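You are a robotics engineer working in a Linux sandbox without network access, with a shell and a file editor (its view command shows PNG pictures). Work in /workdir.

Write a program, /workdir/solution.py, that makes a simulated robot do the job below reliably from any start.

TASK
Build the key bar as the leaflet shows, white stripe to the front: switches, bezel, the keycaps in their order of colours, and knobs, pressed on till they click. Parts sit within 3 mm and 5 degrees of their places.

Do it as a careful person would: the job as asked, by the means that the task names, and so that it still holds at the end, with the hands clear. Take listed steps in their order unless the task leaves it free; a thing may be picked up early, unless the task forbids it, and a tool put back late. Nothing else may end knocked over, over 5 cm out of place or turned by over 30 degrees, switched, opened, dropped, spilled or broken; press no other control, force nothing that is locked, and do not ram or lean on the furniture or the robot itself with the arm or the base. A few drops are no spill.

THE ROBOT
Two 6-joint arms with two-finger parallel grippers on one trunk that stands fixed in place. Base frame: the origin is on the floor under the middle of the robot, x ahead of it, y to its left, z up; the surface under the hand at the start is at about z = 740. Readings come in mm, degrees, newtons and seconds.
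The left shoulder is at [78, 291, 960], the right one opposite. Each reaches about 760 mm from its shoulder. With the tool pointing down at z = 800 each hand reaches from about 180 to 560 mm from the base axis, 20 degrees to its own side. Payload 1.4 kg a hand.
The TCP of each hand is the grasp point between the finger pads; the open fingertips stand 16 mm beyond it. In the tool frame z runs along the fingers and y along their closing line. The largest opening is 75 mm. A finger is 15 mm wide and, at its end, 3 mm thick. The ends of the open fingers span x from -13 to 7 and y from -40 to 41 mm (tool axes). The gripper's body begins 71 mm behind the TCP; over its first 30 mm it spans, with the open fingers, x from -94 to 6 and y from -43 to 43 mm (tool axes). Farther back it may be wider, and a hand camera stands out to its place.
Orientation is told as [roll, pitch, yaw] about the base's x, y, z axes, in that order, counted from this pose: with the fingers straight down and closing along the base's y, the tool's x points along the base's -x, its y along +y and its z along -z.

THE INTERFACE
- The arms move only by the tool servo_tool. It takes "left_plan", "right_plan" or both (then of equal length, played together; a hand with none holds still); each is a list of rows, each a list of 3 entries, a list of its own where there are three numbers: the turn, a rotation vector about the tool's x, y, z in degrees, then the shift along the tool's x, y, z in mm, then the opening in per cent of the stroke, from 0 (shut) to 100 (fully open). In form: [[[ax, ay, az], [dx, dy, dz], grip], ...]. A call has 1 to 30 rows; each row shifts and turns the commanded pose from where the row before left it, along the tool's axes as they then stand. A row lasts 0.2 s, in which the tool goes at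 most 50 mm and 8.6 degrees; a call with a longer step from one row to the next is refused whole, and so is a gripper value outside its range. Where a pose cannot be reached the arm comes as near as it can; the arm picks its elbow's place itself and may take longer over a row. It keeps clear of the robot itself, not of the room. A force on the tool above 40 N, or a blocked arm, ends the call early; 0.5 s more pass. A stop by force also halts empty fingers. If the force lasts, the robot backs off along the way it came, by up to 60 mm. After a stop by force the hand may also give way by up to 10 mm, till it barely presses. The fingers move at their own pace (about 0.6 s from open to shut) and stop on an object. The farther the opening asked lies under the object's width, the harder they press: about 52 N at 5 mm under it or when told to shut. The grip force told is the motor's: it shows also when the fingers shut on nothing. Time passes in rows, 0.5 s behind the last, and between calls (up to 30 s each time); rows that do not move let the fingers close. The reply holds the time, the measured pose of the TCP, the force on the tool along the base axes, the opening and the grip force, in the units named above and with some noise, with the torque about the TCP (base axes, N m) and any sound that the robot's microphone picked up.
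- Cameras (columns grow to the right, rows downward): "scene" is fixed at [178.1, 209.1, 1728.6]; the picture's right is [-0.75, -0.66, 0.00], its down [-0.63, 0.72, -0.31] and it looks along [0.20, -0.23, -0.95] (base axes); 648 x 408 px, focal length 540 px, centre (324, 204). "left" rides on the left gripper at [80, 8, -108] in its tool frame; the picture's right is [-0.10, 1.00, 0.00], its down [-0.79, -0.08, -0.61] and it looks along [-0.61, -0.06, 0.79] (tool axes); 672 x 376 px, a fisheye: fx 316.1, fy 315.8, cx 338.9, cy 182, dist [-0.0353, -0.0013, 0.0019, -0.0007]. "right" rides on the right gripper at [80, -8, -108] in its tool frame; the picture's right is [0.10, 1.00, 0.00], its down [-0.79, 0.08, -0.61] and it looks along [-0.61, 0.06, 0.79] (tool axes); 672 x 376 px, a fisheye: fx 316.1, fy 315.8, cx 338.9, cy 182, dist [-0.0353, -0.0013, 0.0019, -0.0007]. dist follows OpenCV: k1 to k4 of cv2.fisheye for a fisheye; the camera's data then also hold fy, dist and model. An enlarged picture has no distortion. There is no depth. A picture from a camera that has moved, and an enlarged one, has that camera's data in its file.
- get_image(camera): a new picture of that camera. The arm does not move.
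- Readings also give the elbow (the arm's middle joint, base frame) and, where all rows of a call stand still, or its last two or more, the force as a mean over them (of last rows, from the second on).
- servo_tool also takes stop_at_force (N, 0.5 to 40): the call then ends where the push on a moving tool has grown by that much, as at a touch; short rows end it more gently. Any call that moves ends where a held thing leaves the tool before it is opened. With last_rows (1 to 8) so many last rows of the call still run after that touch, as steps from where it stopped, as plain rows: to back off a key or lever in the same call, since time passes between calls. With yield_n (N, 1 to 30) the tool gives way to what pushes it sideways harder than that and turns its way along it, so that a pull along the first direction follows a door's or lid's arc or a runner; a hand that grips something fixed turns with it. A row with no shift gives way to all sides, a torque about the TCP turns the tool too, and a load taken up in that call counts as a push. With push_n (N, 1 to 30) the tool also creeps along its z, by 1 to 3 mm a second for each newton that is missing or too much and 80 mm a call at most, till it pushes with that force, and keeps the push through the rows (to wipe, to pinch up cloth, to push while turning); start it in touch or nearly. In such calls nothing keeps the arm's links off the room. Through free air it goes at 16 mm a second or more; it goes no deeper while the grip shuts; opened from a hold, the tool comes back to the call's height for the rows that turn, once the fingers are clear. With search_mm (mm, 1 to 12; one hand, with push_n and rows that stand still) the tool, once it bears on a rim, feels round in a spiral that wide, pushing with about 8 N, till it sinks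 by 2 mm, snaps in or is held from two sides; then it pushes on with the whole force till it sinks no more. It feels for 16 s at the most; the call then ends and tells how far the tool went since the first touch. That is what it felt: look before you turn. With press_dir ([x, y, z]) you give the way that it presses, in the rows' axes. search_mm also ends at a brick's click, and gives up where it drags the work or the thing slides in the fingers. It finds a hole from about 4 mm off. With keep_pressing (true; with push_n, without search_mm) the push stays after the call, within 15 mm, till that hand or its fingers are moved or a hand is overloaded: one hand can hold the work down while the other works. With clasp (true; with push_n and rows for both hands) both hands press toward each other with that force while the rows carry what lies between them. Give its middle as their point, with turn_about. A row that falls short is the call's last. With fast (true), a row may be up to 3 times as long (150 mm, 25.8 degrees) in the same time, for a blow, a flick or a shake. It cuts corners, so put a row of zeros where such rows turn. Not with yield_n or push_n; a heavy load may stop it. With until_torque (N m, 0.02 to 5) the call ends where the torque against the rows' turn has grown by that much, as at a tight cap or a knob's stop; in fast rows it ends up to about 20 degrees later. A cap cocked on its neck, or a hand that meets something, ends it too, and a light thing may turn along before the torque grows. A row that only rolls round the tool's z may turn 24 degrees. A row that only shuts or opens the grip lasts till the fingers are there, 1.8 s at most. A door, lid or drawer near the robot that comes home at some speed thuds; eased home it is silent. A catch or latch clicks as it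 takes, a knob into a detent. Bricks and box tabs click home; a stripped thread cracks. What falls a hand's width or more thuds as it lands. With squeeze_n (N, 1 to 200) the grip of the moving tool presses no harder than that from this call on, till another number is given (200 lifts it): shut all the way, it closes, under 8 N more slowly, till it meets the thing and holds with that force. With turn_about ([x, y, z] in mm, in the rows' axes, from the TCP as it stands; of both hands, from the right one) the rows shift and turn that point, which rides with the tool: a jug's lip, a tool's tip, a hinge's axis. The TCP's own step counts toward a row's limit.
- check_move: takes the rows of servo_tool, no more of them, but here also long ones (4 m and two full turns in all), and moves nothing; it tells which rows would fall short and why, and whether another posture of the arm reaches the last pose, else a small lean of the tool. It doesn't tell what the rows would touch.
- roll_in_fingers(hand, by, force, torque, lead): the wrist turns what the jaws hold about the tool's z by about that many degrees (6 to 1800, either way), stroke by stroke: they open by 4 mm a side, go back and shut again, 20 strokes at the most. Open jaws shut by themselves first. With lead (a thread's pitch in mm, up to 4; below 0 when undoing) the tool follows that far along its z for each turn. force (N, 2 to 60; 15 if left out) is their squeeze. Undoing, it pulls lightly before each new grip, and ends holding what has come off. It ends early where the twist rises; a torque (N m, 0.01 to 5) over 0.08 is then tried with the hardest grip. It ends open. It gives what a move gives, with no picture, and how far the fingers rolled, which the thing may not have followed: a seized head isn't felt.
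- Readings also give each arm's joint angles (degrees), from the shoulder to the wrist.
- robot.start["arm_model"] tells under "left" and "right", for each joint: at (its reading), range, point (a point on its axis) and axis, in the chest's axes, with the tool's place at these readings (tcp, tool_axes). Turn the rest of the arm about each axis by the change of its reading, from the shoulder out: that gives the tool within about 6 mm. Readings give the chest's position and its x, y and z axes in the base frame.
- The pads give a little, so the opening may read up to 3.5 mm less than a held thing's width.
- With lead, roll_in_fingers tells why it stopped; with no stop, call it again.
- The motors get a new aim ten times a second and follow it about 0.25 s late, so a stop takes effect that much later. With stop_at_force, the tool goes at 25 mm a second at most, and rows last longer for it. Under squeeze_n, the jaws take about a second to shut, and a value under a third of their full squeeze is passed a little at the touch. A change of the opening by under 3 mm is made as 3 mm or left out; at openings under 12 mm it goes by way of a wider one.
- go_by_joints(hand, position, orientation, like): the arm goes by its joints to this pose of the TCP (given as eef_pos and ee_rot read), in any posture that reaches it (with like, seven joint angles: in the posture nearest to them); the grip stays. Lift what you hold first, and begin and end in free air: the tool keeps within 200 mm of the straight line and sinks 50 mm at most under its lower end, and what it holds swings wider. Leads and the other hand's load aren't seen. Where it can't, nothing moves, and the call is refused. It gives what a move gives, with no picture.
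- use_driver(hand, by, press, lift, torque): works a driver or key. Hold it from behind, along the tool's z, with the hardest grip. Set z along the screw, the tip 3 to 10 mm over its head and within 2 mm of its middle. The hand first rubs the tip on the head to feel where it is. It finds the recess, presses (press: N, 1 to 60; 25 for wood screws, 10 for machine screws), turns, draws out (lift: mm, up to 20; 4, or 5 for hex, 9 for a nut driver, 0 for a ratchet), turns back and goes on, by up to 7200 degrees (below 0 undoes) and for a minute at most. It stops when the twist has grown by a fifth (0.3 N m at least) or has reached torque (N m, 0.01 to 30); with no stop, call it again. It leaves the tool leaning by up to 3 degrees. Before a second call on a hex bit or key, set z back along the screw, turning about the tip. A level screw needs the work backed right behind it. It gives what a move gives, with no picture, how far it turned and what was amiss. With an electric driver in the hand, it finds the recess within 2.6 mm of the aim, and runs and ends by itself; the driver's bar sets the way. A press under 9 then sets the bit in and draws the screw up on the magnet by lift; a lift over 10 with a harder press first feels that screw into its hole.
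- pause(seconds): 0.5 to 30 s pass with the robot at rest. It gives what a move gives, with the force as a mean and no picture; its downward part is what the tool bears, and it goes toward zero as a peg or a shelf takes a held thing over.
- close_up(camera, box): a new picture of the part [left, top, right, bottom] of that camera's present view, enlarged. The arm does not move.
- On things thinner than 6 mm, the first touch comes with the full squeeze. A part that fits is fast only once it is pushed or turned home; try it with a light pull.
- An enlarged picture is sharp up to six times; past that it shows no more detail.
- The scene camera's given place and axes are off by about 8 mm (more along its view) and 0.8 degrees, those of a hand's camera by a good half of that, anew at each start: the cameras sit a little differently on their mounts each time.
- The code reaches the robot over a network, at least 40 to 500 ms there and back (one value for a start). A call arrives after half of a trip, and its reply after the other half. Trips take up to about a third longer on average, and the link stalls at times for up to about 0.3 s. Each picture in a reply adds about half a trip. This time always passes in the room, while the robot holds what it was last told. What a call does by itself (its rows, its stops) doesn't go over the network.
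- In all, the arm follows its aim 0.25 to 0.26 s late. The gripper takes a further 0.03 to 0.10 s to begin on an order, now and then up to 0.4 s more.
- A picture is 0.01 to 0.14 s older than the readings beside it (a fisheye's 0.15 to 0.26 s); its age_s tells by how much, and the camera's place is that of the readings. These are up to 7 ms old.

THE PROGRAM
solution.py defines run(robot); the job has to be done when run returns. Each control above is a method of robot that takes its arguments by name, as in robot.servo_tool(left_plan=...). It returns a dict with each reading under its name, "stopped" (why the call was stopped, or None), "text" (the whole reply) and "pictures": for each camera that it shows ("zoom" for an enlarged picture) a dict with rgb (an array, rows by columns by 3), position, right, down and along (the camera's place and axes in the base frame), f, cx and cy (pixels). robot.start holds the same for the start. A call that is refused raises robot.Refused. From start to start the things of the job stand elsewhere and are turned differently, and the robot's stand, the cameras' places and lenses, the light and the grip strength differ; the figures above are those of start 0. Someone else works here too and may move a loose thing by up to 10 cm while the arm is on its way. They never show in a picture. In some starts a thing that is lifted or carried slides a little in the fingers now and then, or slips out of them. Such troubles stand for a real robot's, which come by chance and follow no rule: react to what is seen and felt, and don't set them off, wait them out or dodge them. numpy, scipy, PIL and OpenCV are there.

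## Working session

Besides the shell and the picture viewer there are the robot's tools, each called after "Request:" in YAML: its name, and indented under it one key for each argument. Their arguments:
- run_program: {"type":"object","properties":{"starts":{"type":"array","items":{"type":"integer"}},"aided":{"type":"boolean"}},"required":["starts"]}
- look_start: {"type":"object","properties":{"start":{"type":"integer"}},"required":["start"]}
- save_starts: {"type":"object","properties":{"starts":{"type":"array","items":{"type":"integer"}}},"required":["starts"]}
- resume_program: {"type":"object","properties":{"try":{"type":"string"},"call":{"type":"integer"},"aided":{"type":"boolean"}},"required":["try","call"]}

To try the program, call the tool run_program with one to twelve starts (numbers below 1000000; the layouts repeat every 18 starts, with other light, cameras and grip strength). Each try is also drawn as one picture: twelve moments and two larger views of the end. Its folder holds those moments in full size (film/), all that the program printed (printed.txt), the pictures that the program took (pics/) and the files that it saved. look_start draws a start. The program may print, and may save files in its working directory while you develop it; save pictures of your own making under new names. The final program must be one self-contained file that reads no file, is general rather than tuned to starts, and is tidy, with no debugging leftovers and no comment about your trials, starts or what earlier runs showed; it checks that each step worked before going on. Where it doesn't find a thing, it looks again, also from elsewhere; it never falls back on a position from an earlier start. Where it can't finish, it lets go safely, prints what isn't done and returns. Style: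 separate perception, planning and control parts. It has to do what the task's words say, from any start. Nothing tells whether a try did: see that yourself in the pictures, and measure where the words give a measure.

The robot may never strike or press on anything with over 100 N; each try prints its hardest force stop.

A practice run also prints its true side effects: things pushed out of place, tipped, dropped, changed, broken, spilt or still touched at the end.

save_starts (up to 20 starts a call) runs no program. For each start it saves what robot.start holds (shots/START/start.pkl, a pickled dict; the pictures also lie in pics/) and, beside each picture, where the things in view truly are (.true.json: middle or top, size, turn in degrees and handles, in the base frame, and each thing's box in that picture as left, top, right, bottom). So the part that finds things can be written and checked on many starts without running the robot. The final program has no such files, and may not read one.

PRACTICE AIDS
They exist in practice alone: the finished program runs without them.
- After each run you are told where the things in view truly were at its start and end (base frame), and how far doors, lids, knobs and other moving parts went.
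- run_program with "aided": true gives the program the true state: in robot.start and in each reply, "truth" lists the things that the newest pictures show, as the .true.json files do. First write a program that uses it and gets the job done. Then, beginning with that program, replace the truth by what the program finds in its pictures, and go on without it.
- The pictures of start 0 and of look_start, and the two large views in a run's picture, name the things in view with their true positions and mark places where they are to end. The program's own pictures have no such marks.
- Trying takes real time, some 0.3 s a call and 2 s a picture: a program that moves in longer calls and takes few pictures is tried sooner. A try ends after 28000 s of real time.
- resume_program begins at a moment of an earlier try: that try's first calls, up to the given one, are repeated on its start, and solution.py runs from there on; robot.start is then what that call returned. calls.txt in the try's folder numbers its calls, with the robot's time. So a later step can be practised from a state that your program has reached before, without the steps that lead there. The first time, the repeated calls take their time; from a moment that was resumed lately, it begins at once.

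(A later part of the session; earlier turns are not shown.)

View /workdir/view/a.png

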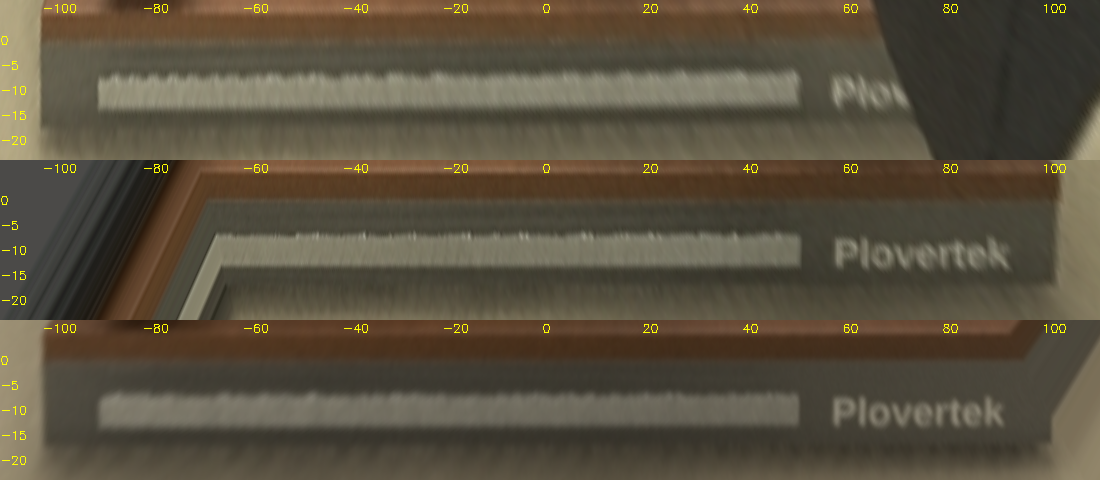

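```bash
cd /workdir && ls && wc -l src/*.py lib.py expA.py && cat src/a_geometry.py src/b_shapes.py src/b_kit.py
```

```text
__pycache__
dev.py
expA.py
exp_pick.py
fit0.py
kin.py
lib.py
models0.py
mont.py
pics
runs
shots
solution.py
src
st0.pkl
st1.pkl
st2.pkl
st3.pkl
st4.pkl
st5.pkl
st6.pkl
start0
state.pkl
sysid.pkl
t1.py
t10.py
t11.py
t12.py
t13.py
t14.py
t15.py
t16.py
t17.py
t18.py
t2.py
t3.py
t4.py
t5.py
t6.py
t7.py
t8.py
t9.py
view
   82 src/a_geometry.py
   71 src/b_kit.py
   68 src/b_shapes.py
  235 src/c_vision.py
  120 src/c_wfinder.py
  151 src/d_kinematics.py
  180 src/e_control.py
   44 lib.py
  125 expA.py
 1076 total
import itertools
from dataclasses import dataclass, field

import cv2
import numpy as np
from scipy.optimize import least_squares
from scipy.spatial import ConvexHull
from scipy.spatial.transform import Rotation

# ======================================================================================
# Geometry (mm and degrees; a pose is a 4 x 4 matrix)
# ======================================================================================

UP = np.array([0.0, 0.0, 1.0])
POINTING_DOWN = np.diag([-1.0, 1.0, -1.0, 1.0])


def rotation(vector):
    """The rotation matrix of a rotation vector."""
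    return cv2.Rodrigues(np.radians(np.asarray(vector, float)))[0]


def rotation_vector(matrix):
    return Rotation.from_matrix(matrix[:3, :3]).as_rotvec(degrees=True)


def make_pose(position=(0, 0, 0), turn=(0, 0, 0)):
    """A pose from a position and a rotation vector or matrix."""
    pose = np.eye(4)
    pose[:3, :3] = turn if np.ndim(turn) == 2 else rotation(turn)
    pose[:3, 3] = position
    return pose


def shift(x=0.0, y=0.0, z=0.0):
    return make_pose((x, y, z))


def turn(x=0.0, y=0.0, z=0.0):
    return make_pose(turn=(x, y, z))


def inverse(pose):
    return make_pose(-pose[:3, :3].T @ pose[:3, 3], pose[:3, :3].T)


def carry(pose, points):
    """Points of the pose's own frame, told in the outer frame."""
    return np.asarray(points, float) @ pose[:3, :3].T + pose[:3, 3]


def difference(first, second):
    """Shift and turn from the first pose to the second, in the first one's axes."""
    step = inverse(first) @ second
    return np.r_[step[:3, 3], rotation_vector(step)]


def nudged(pose, step):
    return pose @ make_pose(step[:3], step[3:])


def between(first, second, share):
    """The pose that lies this share of the way from the first to the second."""
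    return nudged(first, difference(first, second) * share)


def heading(pose):
    return float(np.degrees(np.arctan2(pose[1, 0], pose[0, 0])))


def angle_between(first, second):
    cosine = np.dot(first, second) / (np.linalg.norm(first) * np.linalg.norm(second))
    return float(np.degrees(np.arccos(np.clip(cosine, -1, 1))))


def wrapped(angle, period=360.0):
    return (angle + period / 2) % period - period / 2


def norm(vector):
    return float(np.linalg.norm(vector))


# ======================================================================================
# The kit: shapes of the parts and of the gripper
# ======================================================================================

class Shape:
    """Edges to look for, each with a cue (the change of Lab colour from inside to outside),
    and convex solids that hide what lies behind them."""

    def __init__(self):
        self.lines, self.bodies, self.solids = [], [], []

    def add_line(self, points, cue, closed=True, facing=None):
        """A line of fixed edges; with facing, it shows only from that side."""
        points = np.asarray(points, float)
        starts, ends = (points, np.roll(points, -1, 0)) if closed else (points[:-1], points[1:])
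        self.lines.append((starts, ends, unit(cue), facing))
        return self

    def add_body(self, vertices, cue=None, solid=True):
        """A convex body; with a cue, its outline against the background is looked for."""
        vertices = np.vstack(vertices)
        if cue is not None:
            self.bodies.append((vertices, unit(cue)))
        if solid:
            self.solids.append(np.unique(ConvexHull(vertices).equations.round(3), axis=0))
        return self

    def add_shape(self, other, pose):
        axes = pose[:3, :3]
        self.lines += [(carry(pose, starts), carry(pose, ends), cue, None if facing is None else axes @ facing)
                       for starts, ends, cue, facing in other.lines]
        self.bodies += [(carry(pose, vertices), cue) for vertices, cue in other.bodies]
        self.solids += [planes @ inverse(pose) for planes in other.solids]
        return self

    def edges_seen_from(self, eye):
        edges = [(starts, ends, cue) for starts, ends, cue, facing in self.lines
                 if facing is None or (eye - starts[0]) @ facing > 0]
        for vertices, cue in self.bodies:
            along = unit(vertices.mean(0) - eye)
            right = unit(np.cross(along, np.eye(3)[np.argmin(np.abs(along))]))
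            local = (vertices - eye) @ np.array([right, np.cross(along, right), along]).T
            flat = (1000 * local[:, :2] / np.maximum(local[:, 2:], 1.0)).astype(np.float32)
            outline = vertices[cv2.convexHull(flat, clockwise=True, returnPoints=False)[:, 0]]
            edges.append((outline, np.roll(outline, -1, 0), cue))
        return (np.vstack([starts for starts, _, _ in edges]), np.vstack([ends for _, ends, _ in edges]),
                np.vstack([np.tile(cue, (len(starts), 1)) for starts, _, cue in edges]))


def unit(vector):
    return np.asarray(vector, float) / max(norm(vector), 1e-12)


def rectangle(length, width, z, x=0.0):
    return np.array([(x + a * length / 2, b * width / 2, z) for a, b in ((-1, -1), (1, -1), (1, 1), (-1, 1))])


def circle(radius, z, x=0.0, count=20):
    angles = np.arange(count) * 2 * np.pi / count
    return np.c_[x + radius * np.cos(angles), radius * np.sin(angles), np.full(count, z)]


def rounded_square(width, radius, z):
    angles = np.radians([quarter + angle for quarter in (0, 90, 180, 270) for angle in (0.01, 30, 60, 89.99)])
    arcs = np.c_[np.cos(angles), np.sin(angles)]
    return np.c_[np.sign(arcs) * (width / 2 - radius) + radius * arcs, np.full(len(arcs), z)]



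ANY_CHANGE = (0, 0, 0)
COLOURS = ("red", "orange", "yellow", "green", "blue", "white")
CAP_CUES = dict(red=(0.1, -1, -0.4), orange=(0, -0.7, -0.7), yellow=(-0.1, 0, -1),
                green=(0.1, 1, -0.3), blue=(0.1, -0.2, 1), white=(-0.35, 0.3, 1))
SOCKETS = (np.arange(6) - 2.5) * 19.05
SHAFTS = (-80.0, 80.0)
BAR_LENGTH, BAR_WIDTH, CASE_HEIGHT, BEZEL_THICKNESS = 204.0, 48.0, 20.0, 6.0


def case_shape():
    """Origin: the middle of the top; the stripe is on the side at -y."""
    shape = Shape().add_line(rectangle(BAR_LENGTH, BAR_WIDTH, 0), (0, 0, 1))
    for x in SOCKETS:
        shape.add_line(rectangle(14.33, 14.33, 0, x), (0.7, 0.6, -0.4))
    for x in SHAFTS:
        shape.add_body([circle(2.96, 0, x), circle(2.96, 16.2, x), circle(2.16, 17, x)], ANY_CHANGE)
    return shape


def bezel_shape():
    """Origin: the middle of the underside."""
    slab = [rectangle(BAR_LENGTH, BAR_WIDTH, z) for z in (0, BEZEL_THICKNESS)]
    shape = Shape().add_body(slab, (0.3, -1, -0.2), solid=False)
    shape.add_line(rectangle(117.2, 20.5, BEZEL_THICKNESS), ANY_CHANGE)
    for x in SHAFTS:
        shape.add_line(circle(3.4, BEZEL_THICKNESS, x), (0.8, 0.3, 0.4))
    for side in (-1, 1):
        shape.add_body([rectangle(43.4, BAR_WIDTH, z, side * 80.3) for z in (0, BEZEL_THICKNESS)])
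        shape.add_body([rectangle(BAR_LENGTH, 13.75, z) + (0, side * 17.125, 0) for z in (0, BEZEL_THICKNESS)])
    return shape


def switch_shape(lifted=False):
    """Origin: the middle of the flange's underside."""
    housing = [rounded_square(*level) for level in
               ((14.55, 0.86, 1.45), (14.55, 0.86, 5.65), (14.15, 0.66, 6.15), (13.15, 0.26, 6.35))]
    shape = Shape().add_body(housing, ANY_CHANGE if lifted else (-0.7, 0.4, 0.5))
    shape.add_body([rectangle(15.55, 15.55, z) for z in (0, 1.45)], (1, 0, 0))
    shape.add_line(rectangle(6.45, 6.45, 6.45), (0.7, -0.5, -0.5), facing=UP)
    shape.add_body([rectangle(*arm, z) for arm in ((4, 1.2), (1.2, 4)) for z in (6.35, 10)])
    if lifted:
        shape.add_body([rounded_square(width, 0.8, z) for width, z in ((12.6, -5), (13.8, -4), (13.8, 0))], (1, 0, 0))
    return shape


def cap_shape(colour):
    """Origin: the middle of the underside."""
    levels = ((18, 1.47, 0), (17.8, 1.47, 5), (17.04, 1.43, 9), (15.6, 1.4, 12), (14.07, 1.0, 12.85))
    return Shape().add_body([rounded_square(*level) for level in levels], CAP_CUES[colour])


def knob_shape():
    """Origin: the middle of the underside."""
    shape = Shape().add_body([circle(10.9, z, count=40) for z in (0, 15.95)], (1, 0, 0.3))
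    return shape.add_line(circle(10.4, 16.5, count=40), (-1, 0, 0), facing=UP)


def gripper_shape(width):
    """In the tool's frame, with the fingers that far apart."""
    outline = [(-36.1, 0, -20), (-4, 0, 16), (7, 0, 16), (7, 2.4, 16.25), (7, 3, 15), (7, 7.65, -11), (7, 15.6, -30)]
    waist = [(7, 0, -11), (7, 7.65, -11), (-28, 0, -11), (-28, 7.65, -11)]
    tip = [(-4, 0, 16), (7, 0, 16), (7, 3, 16), (-4, 3, 16)]
    root = [(7, 0, -56), (7, 27, -56), (-85, 0, -45), (-85, 27, -56)]
    shape = Shape().add_body([rectangle(105, 150, z, -45) for z in (-56, -140)])
    for side in (-1, 1):
        edge, lower, upper = ((np.array(points) + (0, width / 2, 0)) * (1, side, 1)
                              for points in (outline, tip + waist, waist + root))
        shape.add_line(edge[::-side], (1, 0, 0), closed=False).add_body([lower]).add_body([upper])
    return shape
```

```bash
cd /workdir && cat src/c_vision.py src/c_wfinder.py
```

```text
# ======================================================================================
# Perception: pictures, and fitting a shape's edges to them
# ======================================================================================

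class Picture:
    """One picture with its camera; `pose` is the camera's place in the base frame."""

    def __init__(self, data, pose=None):
        self.rgb = data["rgb"]
        self.focal = np.array([data["f"], data.get("fy", data["f"])], float)
        self.centre = np.array([data["cx"], data["cy"]], float)
        self.distortion = data.get("dist")
        axes = Rotation.from_matrix(np.array([data["right"], data["down"], data["along"]]).T)
        self.pose = make_pose(data["position"], axes.as_matrix()) if pose is None else pose
        self.size = np.array(self.rgb.shape[1::-1])
        self._colours = {}

    def colours(self, blur=0.6):
        """The picture in Lab, smoothed and brought to a standard brightness."""
        blur = round(2 ** (round(2 * np.log2(max(blur, 0.6))) / 2), 2)
        if blur not in self._colours:
            gain = np.clip(190 / np.percentile(self.rgb[::4, ::4].max(2), 85), 0.9, 1.8)
            scaled = np.minimum(self.rgb * np.float32(gain / 255), 1)
            self._colours[blur] = cv2.GaussianBlur(cv2.cvtColor(scaled, cv2.COLOR_RGB2Lab), (0, 0), blur)
        return self._colours[blur]

    def _bend(self, angle):
        k = self.distortion
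        return angle * (1 + k[0] * angle ** 2 + k[1] * angle ** 4 + k[2] * angle ** 6 + k[3] * angle ** 8)

    def project(self, points):
        local = (np.asarray(points, float) - self.pose[:3, 3]) @ self.pose[:3, :3]
        if self.distortion is None:
            return local[..., :2] / np.maximum(local[..., 2:], 1.0) * self.focal + self.centre
        radius = np.maximum(np.hypot(local[..., 0], local[..., 1]), 1e-9)
        bent = self._bend(np.minimum(np.arctan2(radius, local[..., 2]), 1.6))
        return local[..., :2] * (bent / radius)[..., None] * self.focal + self.centre

    def rays(self, pixels):
        flat = (np.asarray(pixels, float) - self.centre) / self.focal
        if self.distortion is None:
            local = np.concatenate([flat, np.ones_like(flat[..., :1])], -1)
        else:
            bent = np.maximum(np.linalg.norm(flat, axis=-1, keepdims=True), 1e-9)
            angle = bent.copy()
            for _ in range(6):
                angle += bent - self._bend(angle)
            local = np.concatenate([flat / bent * np.sin(angle), np.cos(angle)], -1)
        return local @ self.pose[:3, :3].T

    def on_level(self, pixels, height):
        """Where the pixels' rays meet the level plane at that height."""
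        rays = self.rays(pixels)
        return self.pose[:3, 3] + rays * ((height - self.pose[2, 3]) / np.minimum(rays[..., 2:], -1e-3))

    def scale_at(self, point):
        """Pixels per millimetre at that point."""
        offset = np.asarray(point) - self.pose[:3, 3]
        depth = offset @ self.pose[:3, 2] if self.distortion is None else norm(offset)
        return self.focal[0] / max(depth, 30.0)

    def contains(self, pixels, margin=3):
        inside = ((pixels > margin) & (pixels < self.size - margin)).all(-1)
        if self.distortion is not None:
            inside &= np.linalg.norm(pixels - self.centre, axis=-1) < 315 - margin
        return inside


def sample(image, pixels):
    """Bilinear values at a two-dimensional array of pixel positions."""
    grid = (pixels - 0.5).astype(np.float32)
    return cv2.remap(image, grid[..., 0], grid[..., 1], cv2.INTER_LINEAR, borderMode=cv2.BORDER_REPLICATE)


def hidden_by(planes, eye, points, margin):
    """Which points a convex solid, grown by the margin, hides from the eye."""
    start = planes[:, :3] @ eye + planes[:, 3] - margin
    rate = (points - eye) @ planes[:, :3].T
    cross = -start / np.where(np.abs(rate) < 1e-9, 1e-9, rate)
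    enter = np.where(rate < 0, cross, -np.inf).max(1)
    leave = np.where(rate >= 0, cross, np.inf).min(1)
    return (enter < leave) & (enter < 1) & (leave > 0)


def unhidden(picture, points, blockers):
    """Which points (base frame) none of the blockers, pairs of shape and pose, hides."""
    free = np.ones(len(points), bool)
    for shape, pose in blockers:
        back = inverse(pose)
        eye, local = carry(back, picture.pose[:3, 3]), carry(back, points)
        for planes in shape.solids:
            free &= ~hidden_by(planes, eye, local, 0.4)
    return free


@dataclass
class EdgePoints:
    points: np.ndarray
    tangents: np.ndarray
    cues: np.ndarray

    def __len__(self):
        return len(self.points)

    def in_picture(self, picture, pose):
        """Pixel positions and outward normals."""
        pixels = picture.project(carry(pose, self.points))
        along = picture.project(carry(pose, self.points + 0.01 * self.tangents)) - pixels
        along /= np.linalg.norm(along, axis=1, keepdims=True) + 1e-12
        return pixels, np.c_[-along[:, 1], along[:, 0]]


def visible_edges(picture, shape, pose, blockers=(), most=700):
    """Evenly spaced points on those edges of the shape that the picture should show."""
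    eye = carry(inverse(pose), picture.pose[:3, 3])
    starts, ends, cues = shape.edges_seen_from(eye)
    first, last = picture.project(carry(pose, starts)), picture.project(carry(pose, ends))
    marks = np.r_[0, np.cumsum(np.minimum(np.linalg.norm(last - first, axis=1), 900))]
    spacing = max(1.5, marks[-1] / most)
    spots = np.arange(spacing / 2, marks[-1], spacing)
    index = np.searchsorted(marks, spots) - 1
    spans = (ends - starts)[index]
    points = starts[index] + spans * ((spots - marks[index]) / np.diff(marks)[index])[:, None]
    placed = carry(pose, points)
    keep = picture.contains(picture.project(placed)) & unhidden(picture, placed, blockers)
    for planes in shape.solids:
        keep &= ~hidden_by(planes, eye, points, -0.25)
    tangents = spans / np.linalg.norm(spans, axis=1, keepdims=True)
    return EdgePoints(points[keep], tangents[keep], cues[index][keep])


def response(change, cues):
    """How strongly a change of colour agrees with the cue; a cue of zero takes any change."""
    return np.where(cues.any(-1), (change * cues).sum(-1), 0.7 * np.linalg.norm(change, axis=-1))


def find_edges(picture, pixels, normals, cues, reach):
    """The offset along each normal to the best edge within reach (pixels), and its strength."""
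    step = max(0.5, reach / 10)
    image = picture.colours(step)
    offsets = np.arange(-np.ceil(reach / step) - 3, np.ceil(reach / step) + 4) * step
    line = pixels[:, None] + offsets[None, :, None] * normals[:, None]
    aside = np.c_[normals[:, 1], -normals[:, 0]][:, None] * 2 * step
    profile = (sample(image, line - aside) + sample(image, line) + sample(image, line + aside)) / 3
    strength = response(profile[:, 4:] - profile[:, :-4], cues[:, None])
    before, here, after = strength[:, :-2], strength[:, 1:-1], strength[:, 2:]
    offsets = offsets[3:-3]
    merit = np.sqrt(np.maximum(here, 0)) * np.exp(-0.5 * (offsets / reach) ** 2)
    merit *= (here >= before) & (here >= after)
    best = (np.arange(len(pixels)), merit.argmax(1))
    curve = np.minimum(before[best] - 2 * here[best] + after[best], -1e-6)
    fine = np.clip(0.5 * (before[best] - after[best]) / curve, -0.5, 0.5)
    return offsets[best[1]] + fine * step, np.where(merit[best] > 0, here[best], 0)


@dataclass
class Fit:
    """A fitted pose, the share of the expected edges that were found, and their length in mm."""
    pose: np.ndarray
    support: float = 0.0
    length: float = 0.0
    spread: np.ndarray = field(default_factory=lambda: np.full(6, np.inf))


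WEAKEST_EDGE = 1.5


def fit_shape(picture, shape, guess, sigma, blockers=(), reach=2.0, start=None):
    """Moves the shape till its edges lie on the picture's.

    sigma tells how far each of the guess's six coordinates may be off, and reach how far (mm)
    the edges are sought at first.
    """
    pose = guess if start is None else start
    prior = 1 / np.asarray(sigma, float) ** 2
    scale = picture.scale_at(pose[:3, 3])
    ranges = [max(reach * scale, 3.0)]
    while ranges[-1] > 3.0:
        ranges.append(max(ranges[-1] * 0.6, 3.0))
    for pixels_off in ranges + [3.0]:
        edges = visible_edges(picture, shape, pose, blockers)
        if len(edges) < 12:
            return Fit(pose)
        pixels, normals = edges.in_picture(picture, pose)
        offsets, strength = find_edges(picture, pixels, normals, edges.cues, pixels_off)
        found = pixels + offsets[:, None] * normals
        trust = np.clip(strength / WEAKEST_EDGE - 1, 0, 1) * 12 / len(edges) / (pixels_off / 10) ** 2
        for width in (0.6, 0.4, 0.25, 0.2):
            pixels = picture.project(carry(pose, edges.points))
            error = ((pixels - found) * normals).sum(1)
            moved = [picture.project(carry(nudged(pose, 0.01 * axis), edges.points)) for axis in np.eye(6)]
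            slopes = ((np.array(moved) - pixels) * normals).sum(2) / 0.01
            weighted = slopes * (trust / (1 + (error / (width * pixels_off)) ** 2))
            information = weighted @ slopes.T + np.diag(prior)
            pose = nudged(pose, -np.linalg.solve(information, weighted @ error + prior * difference(guess, pose)))
    agrees = (np.abs(error) < max(1.0, 0.2 * scale)) & (strength > WEAKEST_EDGE)
    gaps = np.linalg.norm(np.diff(edges.points, axis=0), axis=1)
    return Fit(pose, float(agrees.mean()), float(agrees.sum() * np.median(gaps)),
               np.sqrt(np.diag(np.linalg.inv(information))))


def promising_poses(picture, shape, guess, blockers, radius, turns, count):
    """The best few of a grid of turns about the guess's z and shifts in its own plane."""
    scale = picture.scale_at(guess[:3, 3])
    step = max(radius / 7, 1.5 / scale)
    line = np.arange(-np.round(radius / step), np.round(radius / step) + 1) * step
    shifts = np.array([(x, y, 0.0) for x in line for y in line])
    image = picture.colours(0.5 * step * scale)
    ranked = []
    for angle in turns:
        pose = guess @ turn(z=angle)
        edges = visible_edges(picture, shape, pose, blockers, most=220)
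        if len(edges) < 8:
            continue
        across = edges.in_picture(picture, pose)[1] * max(0.7 * step * scale, 1.0)
        moves = shifts @ guess[:3, :3].T
        pixels = picture.project(carry(pose, edges.points)[None] + moves[:, None])
        change = sample(image, pixels + across) - sample(image, pixels - across)
        scores = (np.tanh(response(change, edges.cues[None]) / 8) * picture.contains(pixels)).mean(1)
        ranked += [(scores[i], angle, moves[i]) for i in np.argsort(-scores)[:25]]
    chosen = []
    for _, angle, move in sorted(ranked, key=lambda entry: -entry[0]):
        if all(norm(move - other) > 2.5 * step or abs(angle - was) > 16 for was, other in chosen):
            chosen.append((angle, move))
    return chosen[:count], step


def search_shape(picture, shape, guess, sigma, blockers=(), radius=8.0, turns=(0,), count=3):
    """Fits the shape from the most promising poses round the guess and keeps the best fit."""
    starts, step = promising_poses(picture, shape, guess, blockers, radius, turns, count)
    fits = [fit_shape(picture, shape, guess @ turn(z=angle), sigma, blockers, max(1.0, 1.5 * step),
                      shift(*move) @ guess @ turn(z=angle)) for angle, move in starts]
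    return max(fits, key=lambda fit: fit.support * fit.length ** 0.5, default=Fit(guess))



# ======================================================================================
# Perception: telling things by their colour in a view from above
# ======================================================================================

TABLE = 740.0
CELL = 1.5
GRID = np.dstack(np.meshgrid(np.arange(170, 880, CELL), np.arange(-640, 640, CELL), [TABLE + 6], indexing="ij"))

# Each hue as log(red / green) and log(blue / green), counted from the mat's own.
HUES = dict(mat=(0, 0), red=(0.9, 0.07), orange=(0.47, -0.6), yellow=(0.08, -0.9), green=(-0.66, -0.37),
            blue=(-0.45, 0.66), brown=(0.3, -0.1), pink=(0.3, 0.25), grey=(-0.08, 0.14),
            mint=(-0.45, 0.02), teal=(-0.7, 0.25))


def tints(rgb):
    """log(red / green), log(blue / green) and log brightness."""
    logs = np.log(rgb.astype(np.float32) + 8)
    return np.stack([logs[..., 0] - logs[..., 1], logs[..., 2] - logs[..., 1], logs.mean(-1)], -1)


def mat_tint(values):
    """The usual tint among those values that could be the tan mat's."""
    tan = (np.abs(values[:, 0] - 0.1) < 0.13) & (np.abs(values[:, 1] + 0.2) < 0.14) & (values[:, 2] > 4.3)
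    return np.median(values[tan] if tan.sum() > 50 else values, axis=0)


def disc(diameter):
    return cv2.getStructuringElement(cv2.MORPH_ELLIPSE, (int(diameter / CELL) | 1,) * 2)


def grown(mask, distance):
    return cv2.dilate(mask.astype(np.uint8), disc(2 * distance)) > 0


def smoothed(mask, gaps, specks):
    """The mask with its narrow gaps filled and its thin specks taken away."""
    closed = cv2.morphologyEx(mask.astype(np.uint8), cv2.MORPH_CLOSE, disc(gaps))
    return cv2.morphologyEx(closed, cv2.MORPH_OPEN, disc(specks)) > 0


def cells_of(points):
    """The grid's row and column for each point."""
    index = np.round((np.asarray(points)[..., :2] - GRID[0, 0, :2]) / CELL).astype(int)
    return tuple(np.moveaxis(np.clip(index, 0, np.array(GRID.shape[:2]) - 1), -1, 0))


@dataclass
class Patch:
    """A patch of one colour: the rectangle round it, its area, and whether all of it is in view."""
    pose: np.ndarray
    size: np.ndarray
    area: float
    whole: bool


class TopView:
    """A picture laid flat on the table, with a mask for each hue."""

    def __init__(self, picture, blockers):
        self.picture = picture
        pixels = picture.project(GRID)
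        coarse = GRID[::4, ::4]
        free = unhidden(picture, coarse.reshape(-1, 3), blockers).reshape(coarse.shape[:2])
        hidden = np.kron(~free, np.ones((4, 4), bool))[:GRID.shape[0], :GRID.shape[1]]
        steep = np.linalg.norm(GRID - picture.pose[:3, 3], axis=2) < 2.1 * (picture.pose[2, 3] - TABLE)
        self.seen = picture.contains(pixels) & steep & ~grown(hidden, 12)
        values = tints(sample(picture.rgb, pixels))
        self.tints = values - mat_tint(values[::3, ::3][self.seen[::3, ::3]])
        nearest = np.argmin([np.hypot(*(self.tints[..., :2] - hue).transpose(2, 0, 1)) for hue in HUES.values()], 0)
        self.masks = {name: (nearest == index) & self.seen for index, name in enumerate(HUES)}
        brightness = self.tints[..., 2]
        self.masks["dark"] = (self.masks["grey"] | self.masks["mat"]) & (brightness < -0.9)
        self.masks["white"] = self.masks["grey"] & (brightness > -0.12)
        self.masks["mat"] &= ~self.masks["dark"]
        self.masks["grey"] &= ~self.masks["dark"] & ~self.masks["white"]
        self.foreign = smoothed(smoothed(self.masks["mint"] | self.masks["teal"], 0, 14), 70, 30)

    def mask(self, *names):
        return np.any([self.masks[name] for name in names], axis=0)

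    def patches(self, mask, smallest, largest):
        """The mask's patches of such an area that do not lie on a neighbouring mat."""
        _, labels, boxes, _ = cv2.connectedComponentsWithStats(mask.astype(np.uint8))
        areas = boxes[:, 4] * CELL ** 2
        rim, found = grown(~self.seen, 4), []
        for label in 1 + np.flatnonzero((areas[1:] > smallest) & (areas[1:] < largest)):
            inside = labels == label
            if self.foreign[inside].mean() > 0.3:
                continue
            centre, size, angle = cv2.minAreaRect(GRID[inside][:, :2].astype(np.float32))
            pose = make_pose((*centre, TABLE + 6), (0, 0, angle + (90 if size[1] > size[0] else 0)))
            found.append(Patch(pose, np.sort(size)[::-1], float(areas[label]), not rim[inside].any()))
        return sorted(found, key=lambda patch: -patch.area)

    def bars(self, *names):
        """Patches that could be the case or the bezel."""
        solid = smoothed(smoothed(self.mask(*names), 3, 5), 26, 28)
        return [patch for patch in self.patches(solid, 6000, 24000) if 180 < patch.size[0] < 290 and patch.size[1] < 115]

    def trays(self):
        solid = smoothed(smoothed(self.masks["pink"], 0, 4), 34, 45)
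        return self.patches(solid, 4500, 17000)

    def paper(self):
        """The leaflet: a wide white expanse."""
        return smoothed(smoothed(self.masks["white"], 6, 14), 80, 60)

    def front_edge(self):
        """How far ahead the table begins, and how clearly its bright edge shows."""
        light = cv2.GaussianBlur(self.tints[..., 2], (0, 0), 1.0)
        drop = np.where(self.seen & np.roll(self.seen, 5, 0), np.clip(light - np.roll(light, 5, 0), -0.1, 0.2), 0)
        columns = np.flatnonzero(np.abs(GRID[0, :, 1]) < 400)[::3]
        rows = np.flatnonzero((GRID[:, 0, 0] > 200) & (GRID[:, 0, 0] < 460))
        slopes = np.tan(np.radians(np.arange(-6, 6.1, 0.5)))
        lifts = np.round(slopes[:, None] * GRID[0, columns, 1] / CELL).astype(int)
        scores = drop[np.maximum(rows[None, :, None] + lifts[:, None], 0), columns].mean(2)
        slope, row = np.unravel_index(scores.argmax(), scores.shape)
        return float(scores.max()), GRID[rows[row], 0, 0], slopes[slope]
```

```bash
cd /workdir && cat src/d_kinematics.py src/e_control.py
```

```text
# ======================================================================================
# Planning: the arms' kinematics
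# ======================================================================================

class Kinematics:
    """One arm: a turning base, three parallel joints, and a wrist that swings and rolls."""

    JOINTS = [0, 1, 3, 4, 5, 6]
    LEVEL = np.array([0.0, 0.0, 90.0, 0.0, 90.0, 0.0])
    STIFFNESS = np.radians([80.0, 80.0, 80.0, 10.0, 10.0, 10.0])

    def __init__(self, start, side):
        model = start["arm_model"][side]
        self.footing = np.eye(4)
        chest = make_pose(start["chest position"], Rotation.from_matrix(np.array(start["chest axes"]).T).as_matrix())
        self.limits = np.array(model["range"])[self.JOINTS]
        self.reference = np.array(model["at"])[self.JOINTS]
        self.points = carry(chest, np.array(model["point"])[self.JOINTS])
        self.axes = np.array([chest[:3, :3] @ unit(axis) for axis in np.array(model["axis"])[self.JOINTS]])
        self.tool = chest @ make_pose(model["tcp"], Rotation.from_matrix(np.array(model["tool_axes"]).T).as_matrix())
        self.tool, self.points, self.axes = self.chain(self.LEVEL)
        self.reference = self.LEVEL
        self.base, shoulder, elbow, wrist, swing = self.points[:5]
        self.shoulder = np.array([shoulder[0] - self.base[0], shoulder[2]])
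        self.upper_arm, self.forearm = norm(elbow - shoulder), norm(wrist - elbow)
        self.forearm_rise = np.arctan2(wrist[2] - elbow[2], wrist[0] - elbow[0])
        self.wrist_link = swing[0] - wrist[0]
        self.wrist_centre = carry(inverse(self.tool), [swing[0], swing[1], wrist[2]])
        self.signs = np.sign([self.axes[0, 2], self.axes[4, 2], self.axes[5, 0]])

    def chain(self, joints):
        """The tool's pose, and each joint's point and axis."""
        moved, points, axes = self.footing, [], []
        for point, axis, angle in zip(self.points, self.axes, joints - self.reference):
            points.append(carry(moved, point))
            axes.append(moved[:3, :3] @ axis)
            spin = rotation(axis * angle)
            moved = moved @ make_pose(point - spin @ point, spin)
        return moved @ self.tool, np.array(points), np.array(axes)

    def forward(self, joints):
        return self.chain(joints)[0]

    def solve(self, poses):
        """Joint angles for one pose or an array of them, and the reach that is to spare (mm)."""
        poses = inverse(self.footing) @ np.asarray(poses)
        centre = poses[..., :3, :3] @ self.wrist_centre + poses[..., :3, 3]
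        x, y = centre[..., 0] - self.base[0], centre[..., 1] - self.base[1]
        yaw = np.arctan2(y, x)
        turned = poses[..., :3, :3] @ self.tool[:3, :3].T
        cos, sin = np.cos(yaw)[..., None], np.sin(yaw)[..., None]
        ahead = cos * turned[..., 0, :] + sin * turned[..., 1, :]
        aside = cos * turned[..., 1, :] - sin * turned[..., 0, :]
        pitch = np.arctan2(-turned[..., 2, 0], ahead[..., 0])
        out = np.hypot(x, y) - self.shoulder[0] - self.wrist_link * np.cos(pitch)
        rise = centre[..., 2] - self.shoulder[1] + self.wrist_link * np.sin(pitch)
        span = np.hypot(out, rise)
        cosine = (span ** 2 - self.upper_arm ** 2 - self.forearm ** 2) / (2 * self.upper_arm * self.forearm)
        bend = np.arccos(np.clip(cosine, -1, 1))
        lean = np.arctan2(out, rise) - np.arctan2(self.forearm * np.sin(bend),
                                                  self.upper_arm + self.forearm * np.cos(bend))
        elbow = bend + self.forearm_rise - np.pi / 2
        joints = np.stack([self.signs[0] * yaw, lean, elbow, pitch - lean - elbow,
                           self.signs[1] * np.arcsin(np.clip(aside[..., 0], -1, 1)),
                           self.signs[2] * np.arctan2(-aside[..., 2], aside[..., 1])], -1)
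        return np.degrees(joints) + self.LEVEL, self.upper_arm + self.forearm - span

    def room(self, poses):
        """How far each pose is from the nearest limit, in degrees of a joint or mm of reach."""
        joints, spare = self.solve(poses)
        to_limits = np.minimum(joints - self.limits[:, 0], self.limits[:, 1] - joints).min(-1)
        return np.minimum(to_limits, spare)

    def joints_for(self, pose):
        return self.solve(pose)[0]

    def yielding(self, joints, force, point=(0, 0, 16)):
        """How far the joints' aims have to lead for the tool to push with that force at that point."""
        tool, points, axes = self.chain(joints)
        return np.cross(axes, carry(tool, point) - points) @ np.asarray(force, float) / 1000 / self.STIFFNESS

    def vertical(self, pose, rise, pace):
        """Joint angles along a straight way up or down."""
        count = int(abs(rise) / pace) + 1
        return [self.joints_for(shift(z=rise * step / count) @ pose) for step in range(1, count + 1)]

    def route(self, start, end, height=None, pace=40.0):
        """Joint angles along a way that rises to that height of the TCP, swings across, and sinks."""
        low = min(start[2, 3], end[2, 3]) if height is None else height
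        first, last = (shift(z=max(low - pose[2, 3], 0)) @ pose for pose in (start, end))
        begin, finish = self.joints_for(first), self.joints_for(last)
        count = int(max(norm(last[:3, 3] - first[:3, 3]) / pace, np.abs(finish - begin).max() * 6.5 / pace)) + 1
        path = self.vertical(start, first[2, 3] - start[2, 3], pace / 2) if first[2, 3] > start[2, 3] + 1 else []
        for share in np.arange(1, count + 1) / count:
            pose = self.forward(begin + share * (finish - begin))
            pose[2, 3] = first[2, 3] + share * (last[2, 3] - first[2, 3])
            path.append(self.joints_for(pose))
        return path + (self.vertical(last, end[2, 3] - last[2, 3], pace / 2) if last[2, 3] > end[2, 3] + 1 else [])


class Calibration:
    """Finds how each arm's joints and footing differ from their readings.

    It goes by the hand cameras' views of landmarks that lie level at a known height.
    """

    EXPECTED = np.array([0, 0, 0, 0, 0, 0, 0, 0, 2, 0, -1.1])
    SPREAD = np.array([1, 1.5, 1.5, 2.5, 2.5, 2.5, 7, 4, 3, 0.4, 0.4])
    SCATTER = np.array([0.8, 0.8, 0.8, 0.3, 0.2, 0.3])

    def __init__(self, hands):
        self.hands, self.sightings, self.landmarks = hands, [], []
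        self.errors = np.tile(self.EXPECTED, (len(hands), 1))
        self.apply()

    def add_landmark(self, pose):
        self.landmarks.append(pose)
        return len(self.landmarks) - 1

    def add_sighting(self, hand, landmark, fit):
        self.sightings.append((self.hands.index(hand), hand.read_joints, inverse(hand.pose) @ fit.pose,
                               np.hypot(0.7 * fit.spread, self.SCATTER), landmark))

    @staticmethod
    def footing(hand, errors):
        return make_pose(hand.model.base + errors[6:9], (*errors[9:], 0)) @ shift(*-hand.model.base)

    def split(self, values):
        errors, moves = np.split(values, [self.errors.size])
        return errors.reshape(self.errors.shape), [nudged(pose, (x, y, 0, 0, 0, angle)) for pose, (x, y, angle)
                                                   in zip(self.landmarks, moves.reshape(-1, 3))]

    def misfits(self, values):
        errors, landmarks = self.split(values)
        footings = [self.footing(hand, error) for hand, error in zip(self.hands, errors)]
        terms = [((errors - self.EXPECTED) / self.SPREAD).ravel(), values[errors.size:] / 200]
        for index, joints, seen, scatter, landmark in self.sightings:
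            tool = footings[index] @ self.hands[index].model.forward(joints + errors[index, :6])
            terms.append(difference(landmarks[landmark], tool @ seen) / scatter)
        return np.concatenate(terms)

    def solve(self):
        values = np.r_[self.errors.ravel(), np.zeros(3 * len(self.landmarks))]
        values = least_squares(self.misfits, values, loss="soft_l1", max_nfev=25).x
        self.errors, self.landmarks = self.split(values)
        self.apply()

    def apply(self):
        for hand, errors in zip(self.hands, self.errors):
            hand.offsets, hand.arm.footing = errors[:6], self.footing(hand, errors)


# ======================================================================================
# Control: one hand with its camera
# ======================================================================================

class Setback(Exception):
    """A step did not work; it may be tried again."""


class Link:
    """The robot, and its latest readings."""

    def __init__(self, robot):
        self.robot, self.readings, self.snaps = robot, robot.start, 0

    def call(self, name, **arguments):
        try:
            reply = getattr(self.robot, name)(**arguments)
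        except self.robot.Refused as refusal:
            raise Setback(f"{name} was refused: {refusal}") from refusal
        self.readings = {**self.readings, **reply}
        sounds = " ".join(line for line in reply["text"].splitlines() if line.startswith("heard"))
        self.snaps += "snap" in sounds or "click" in sounds
        return reply


class Hand:
    """Poses and joint angles are the true ones as far as known: the readings plus the calibrated offsets."""

    STROKE = 75.0
    DRAG = np.array([0.28, 0.7, 0.55, 0.5, 0.4, 0.5])
    SIDEWAYS = np.array([True, False, False, False, True, True])
    LOOSE = np.array([0, 0, 0, 0, 0.9, 0.7])
    RUN_UP = 24.0

    def __init__(self, link, side):
        start = link.robot.start
        self.link, self.side = link, side
        self.model, self.arm = Kinematics(start, side), Kinematics(start, side)
        self.offsets = np.zeros(6)
        self.command, self.opening, self.load = self.read_pose, self.STROKE, 0.0
        self.fisheye = Picture(start["pictures"][side])
        self.mount = inverse(self.read_pose) @ self.fisheye.pose
        self.trims = {True: np.zeros(3), False: np.zeros(3)}

    def reading(self, name):
        return self.link.readings[f"{self.side}_{name}"]

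    @property
    def read_pose(self):
        turned = Rotation.from_euler("xyz", self.reading("ee_rot"), degrees=True).as_matrix()
        return make_pose(self.reading("eef_pos"), turned) @ POINTING_DOWN

    @property
    def read_joints(self):
        return self.model.joints_for(self.read_pose)

    @property
    def joints(self):
        return self.read_joints + self.offsets

    @property
    def pose(self):
        return self.arm.forward(self.joints)

    @property
    def width(self):
        return self.reading("gripper_width")

    @property
    def blockers(self):
        return [(gripper_shape(self.width), self.pose)]

    def look(self, point=None, size=None):
        """The camera's whole view, or an enlarged one of that size (mm) round the point."""
        self.fisheye.pose = self.pose @ self.mount
        if point is None:
            data = self.link.call("get_image", camera=self.side)["pictures"][self.side]
        else:
            half = np.clip(size * self.fisheye.scale_at(point) / 2, 30, 186)
            centre = np.clip(self.fisheye.project(point), half, self.fisheye.size - half)
            box = np.r_[centre - half, centre + half].round().astype(int).tolist()
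            data = self.link.call("close_up", camera=self.side, box=box)["pictures"]["zoom"]
        return Picture(data, self.fisheye.pose)

    def sees(self, points):
        self.fisheye.pose = self.pose @ self.mount
        return self.fisheye.contains(self.fisheye.project(points)) & unhidden(self.fisheye, points, self.blockers)

    def play(self, aims, **options):
        """Sends the joints through these aims, one row each unless the step is too long for that."""
        self.send(self.rows_for(aims), **options)

    def rows_for(self, aims):
        rows = []
        for aim in aims:
            aim = np.clip(aim - self.offsets, *(self.model.limits + (0.3, -0.3)).T) + self.offsets
            goal = self.model.forward(aim - self.offsets + self.arm.yielding(aim, self.load * UP))
            step = difference(self.command, goal)
            count = int(max(norm(step[:3]) / 47, norm(step[3:]) / 8)) + 1
            for remaining in range(count, 0, -1):
                step = difference(self.command, goal) / remaining
                rows.append([step[3:].tolist(), step[:3].tolist(), 100 * self.opening / self.STROKE])
                self.command = nudged(self.command, step)
        return rows

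    def send(self, rows, **options):
        for first in range(0, len(rows), 30):
            try:
                reply = self.link.call("servo_tool", **{f"{self.side}_plan": rows[first:first + 30]}, **options)
            except Setback:
                self.command = self.read_pose
                raise
            if reply["stopped"] or "now the measured" in reply["text"]:
                self.command = self.read_pose
                raise Setback(f"the {self.side} arm stopped: {reply['stopped']}")

    def follow(self, path):
        """Goes through these joint angles, each joint leading by as much as its friction holds it back."""
        behind, lead, aims = self.joints, np.zeros(6), []
        for joints in path:
            lead = np.clip(lead + joints - behind, -self.DRAG, self.DRAG)
            aims.append(joints + lead)
            behind = joints
        self.play(aims)

    def set_opening(self, opening, **options):
        """Moves the fingers alone; the joints' aims are first set where the joints stand, so that they stay."""
        rows = self.rows_for([self.joints])
        self.opening = opening
        self.send(rows + [[[0, 0, 0], [0, 0, 0], 100 * opening / self.STROKE]], **options)

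    def rise(self, height, pace=20.0):
        """Straight up by that much, or as far as the arm reaches."""
        self.follow(self.arm.vertical(self.pose, height, pace))

    def travel(self, target, height=None, pace=40.0):
        """Goes to the target: up to that height of the TCP, across, and down."""
        self.follow(self.arm.route(self.pose, target, height, pace))

    def lower(self, target, to_touch, point=(0, 0, 16)):
        """Comes straight down on the target, and learns from how far that point of the tool misses.

        The way down is brisk, since slow joints stick and jump. The joints that act sideways are set
        before it, the wrist's only if they are well off; the base makes up for their rest.
        """
        now, spot, trim = self.joints, carry(target, point), self.trims[to_touch]
        outward = unit((spot - self.arm.base) * (1, 1, 0))
        axes = np.array([outward, np.cross(UP, outward), UP])
        aim = shift(*(trim @ axes)) @ target
        goal = self.arm.joints_for(aim)
        kept = np.where(np.abs(now - goal) < self.LOOSE, now - goal, 0)
        aside = (carry(self.arm.forward(goal + kept), point) - carry(aim, point)) @ axes[1]
        kept[0] = -self.arm.signs[0] * np.degrees(aside / ((spot - self.arm.base) @ outward))
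        wanted = goal + kept - now
        kick = self.SIDEWAYS * self.DRAG * np.sign(wanted) * (np.abs(wanted) > 0.04)
        way = [self.arm.joints_for(shift(z=height) @ aim) + kept for height in (self.RUN_UP, 16, 9, 4, 0)]
        lead = ~self.SIDEWAYS * self.DRAG * 0.7 * np.sign(way[-1] - way[0])
        ending = [self.arm.joints_for(shift(z=-4) @ aim) + kept + lead] if to_touch else [way[-1] + lead, way[-1]]
        self.play([now + way[0] - way[1] - lead, way[0] - lead + kick, way[0] - lead + kick]
                  + [joints + lead for joints in way] + ending)
        miss = axes @ (carry(self.pose, point) - spot)
        if to_touch:
            push = self.reading("force")[2]
            miss[2] = max(miss[2], 0) if push < 2.5 else -1.0 * (push > 9)
        trim[:] = np.clip(trim - 0.65 * np.clip(miss, -5, 5), -9, 9)

    def press(self, forces, point=(0, 0, 16)):
        """Pushes straight down where the hand stands, ever harder; tells whether something snapped home."""
        joints = self.joints
        per_newton = self.arm.yielding(joints, -UP, point)
        snaps, force = self.link.snaps, 0.0
        for goal in forces:
            self.play([joints + per_newton * push for push in (force / 2 + goal / 2, goal, goal)])
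            force = goal
            if self.link.snaps > snaps:
                break
        self.play([joints + per_newton * push for push in (force / 2, 1.0)])
        return self.link.snaps > snaps
```

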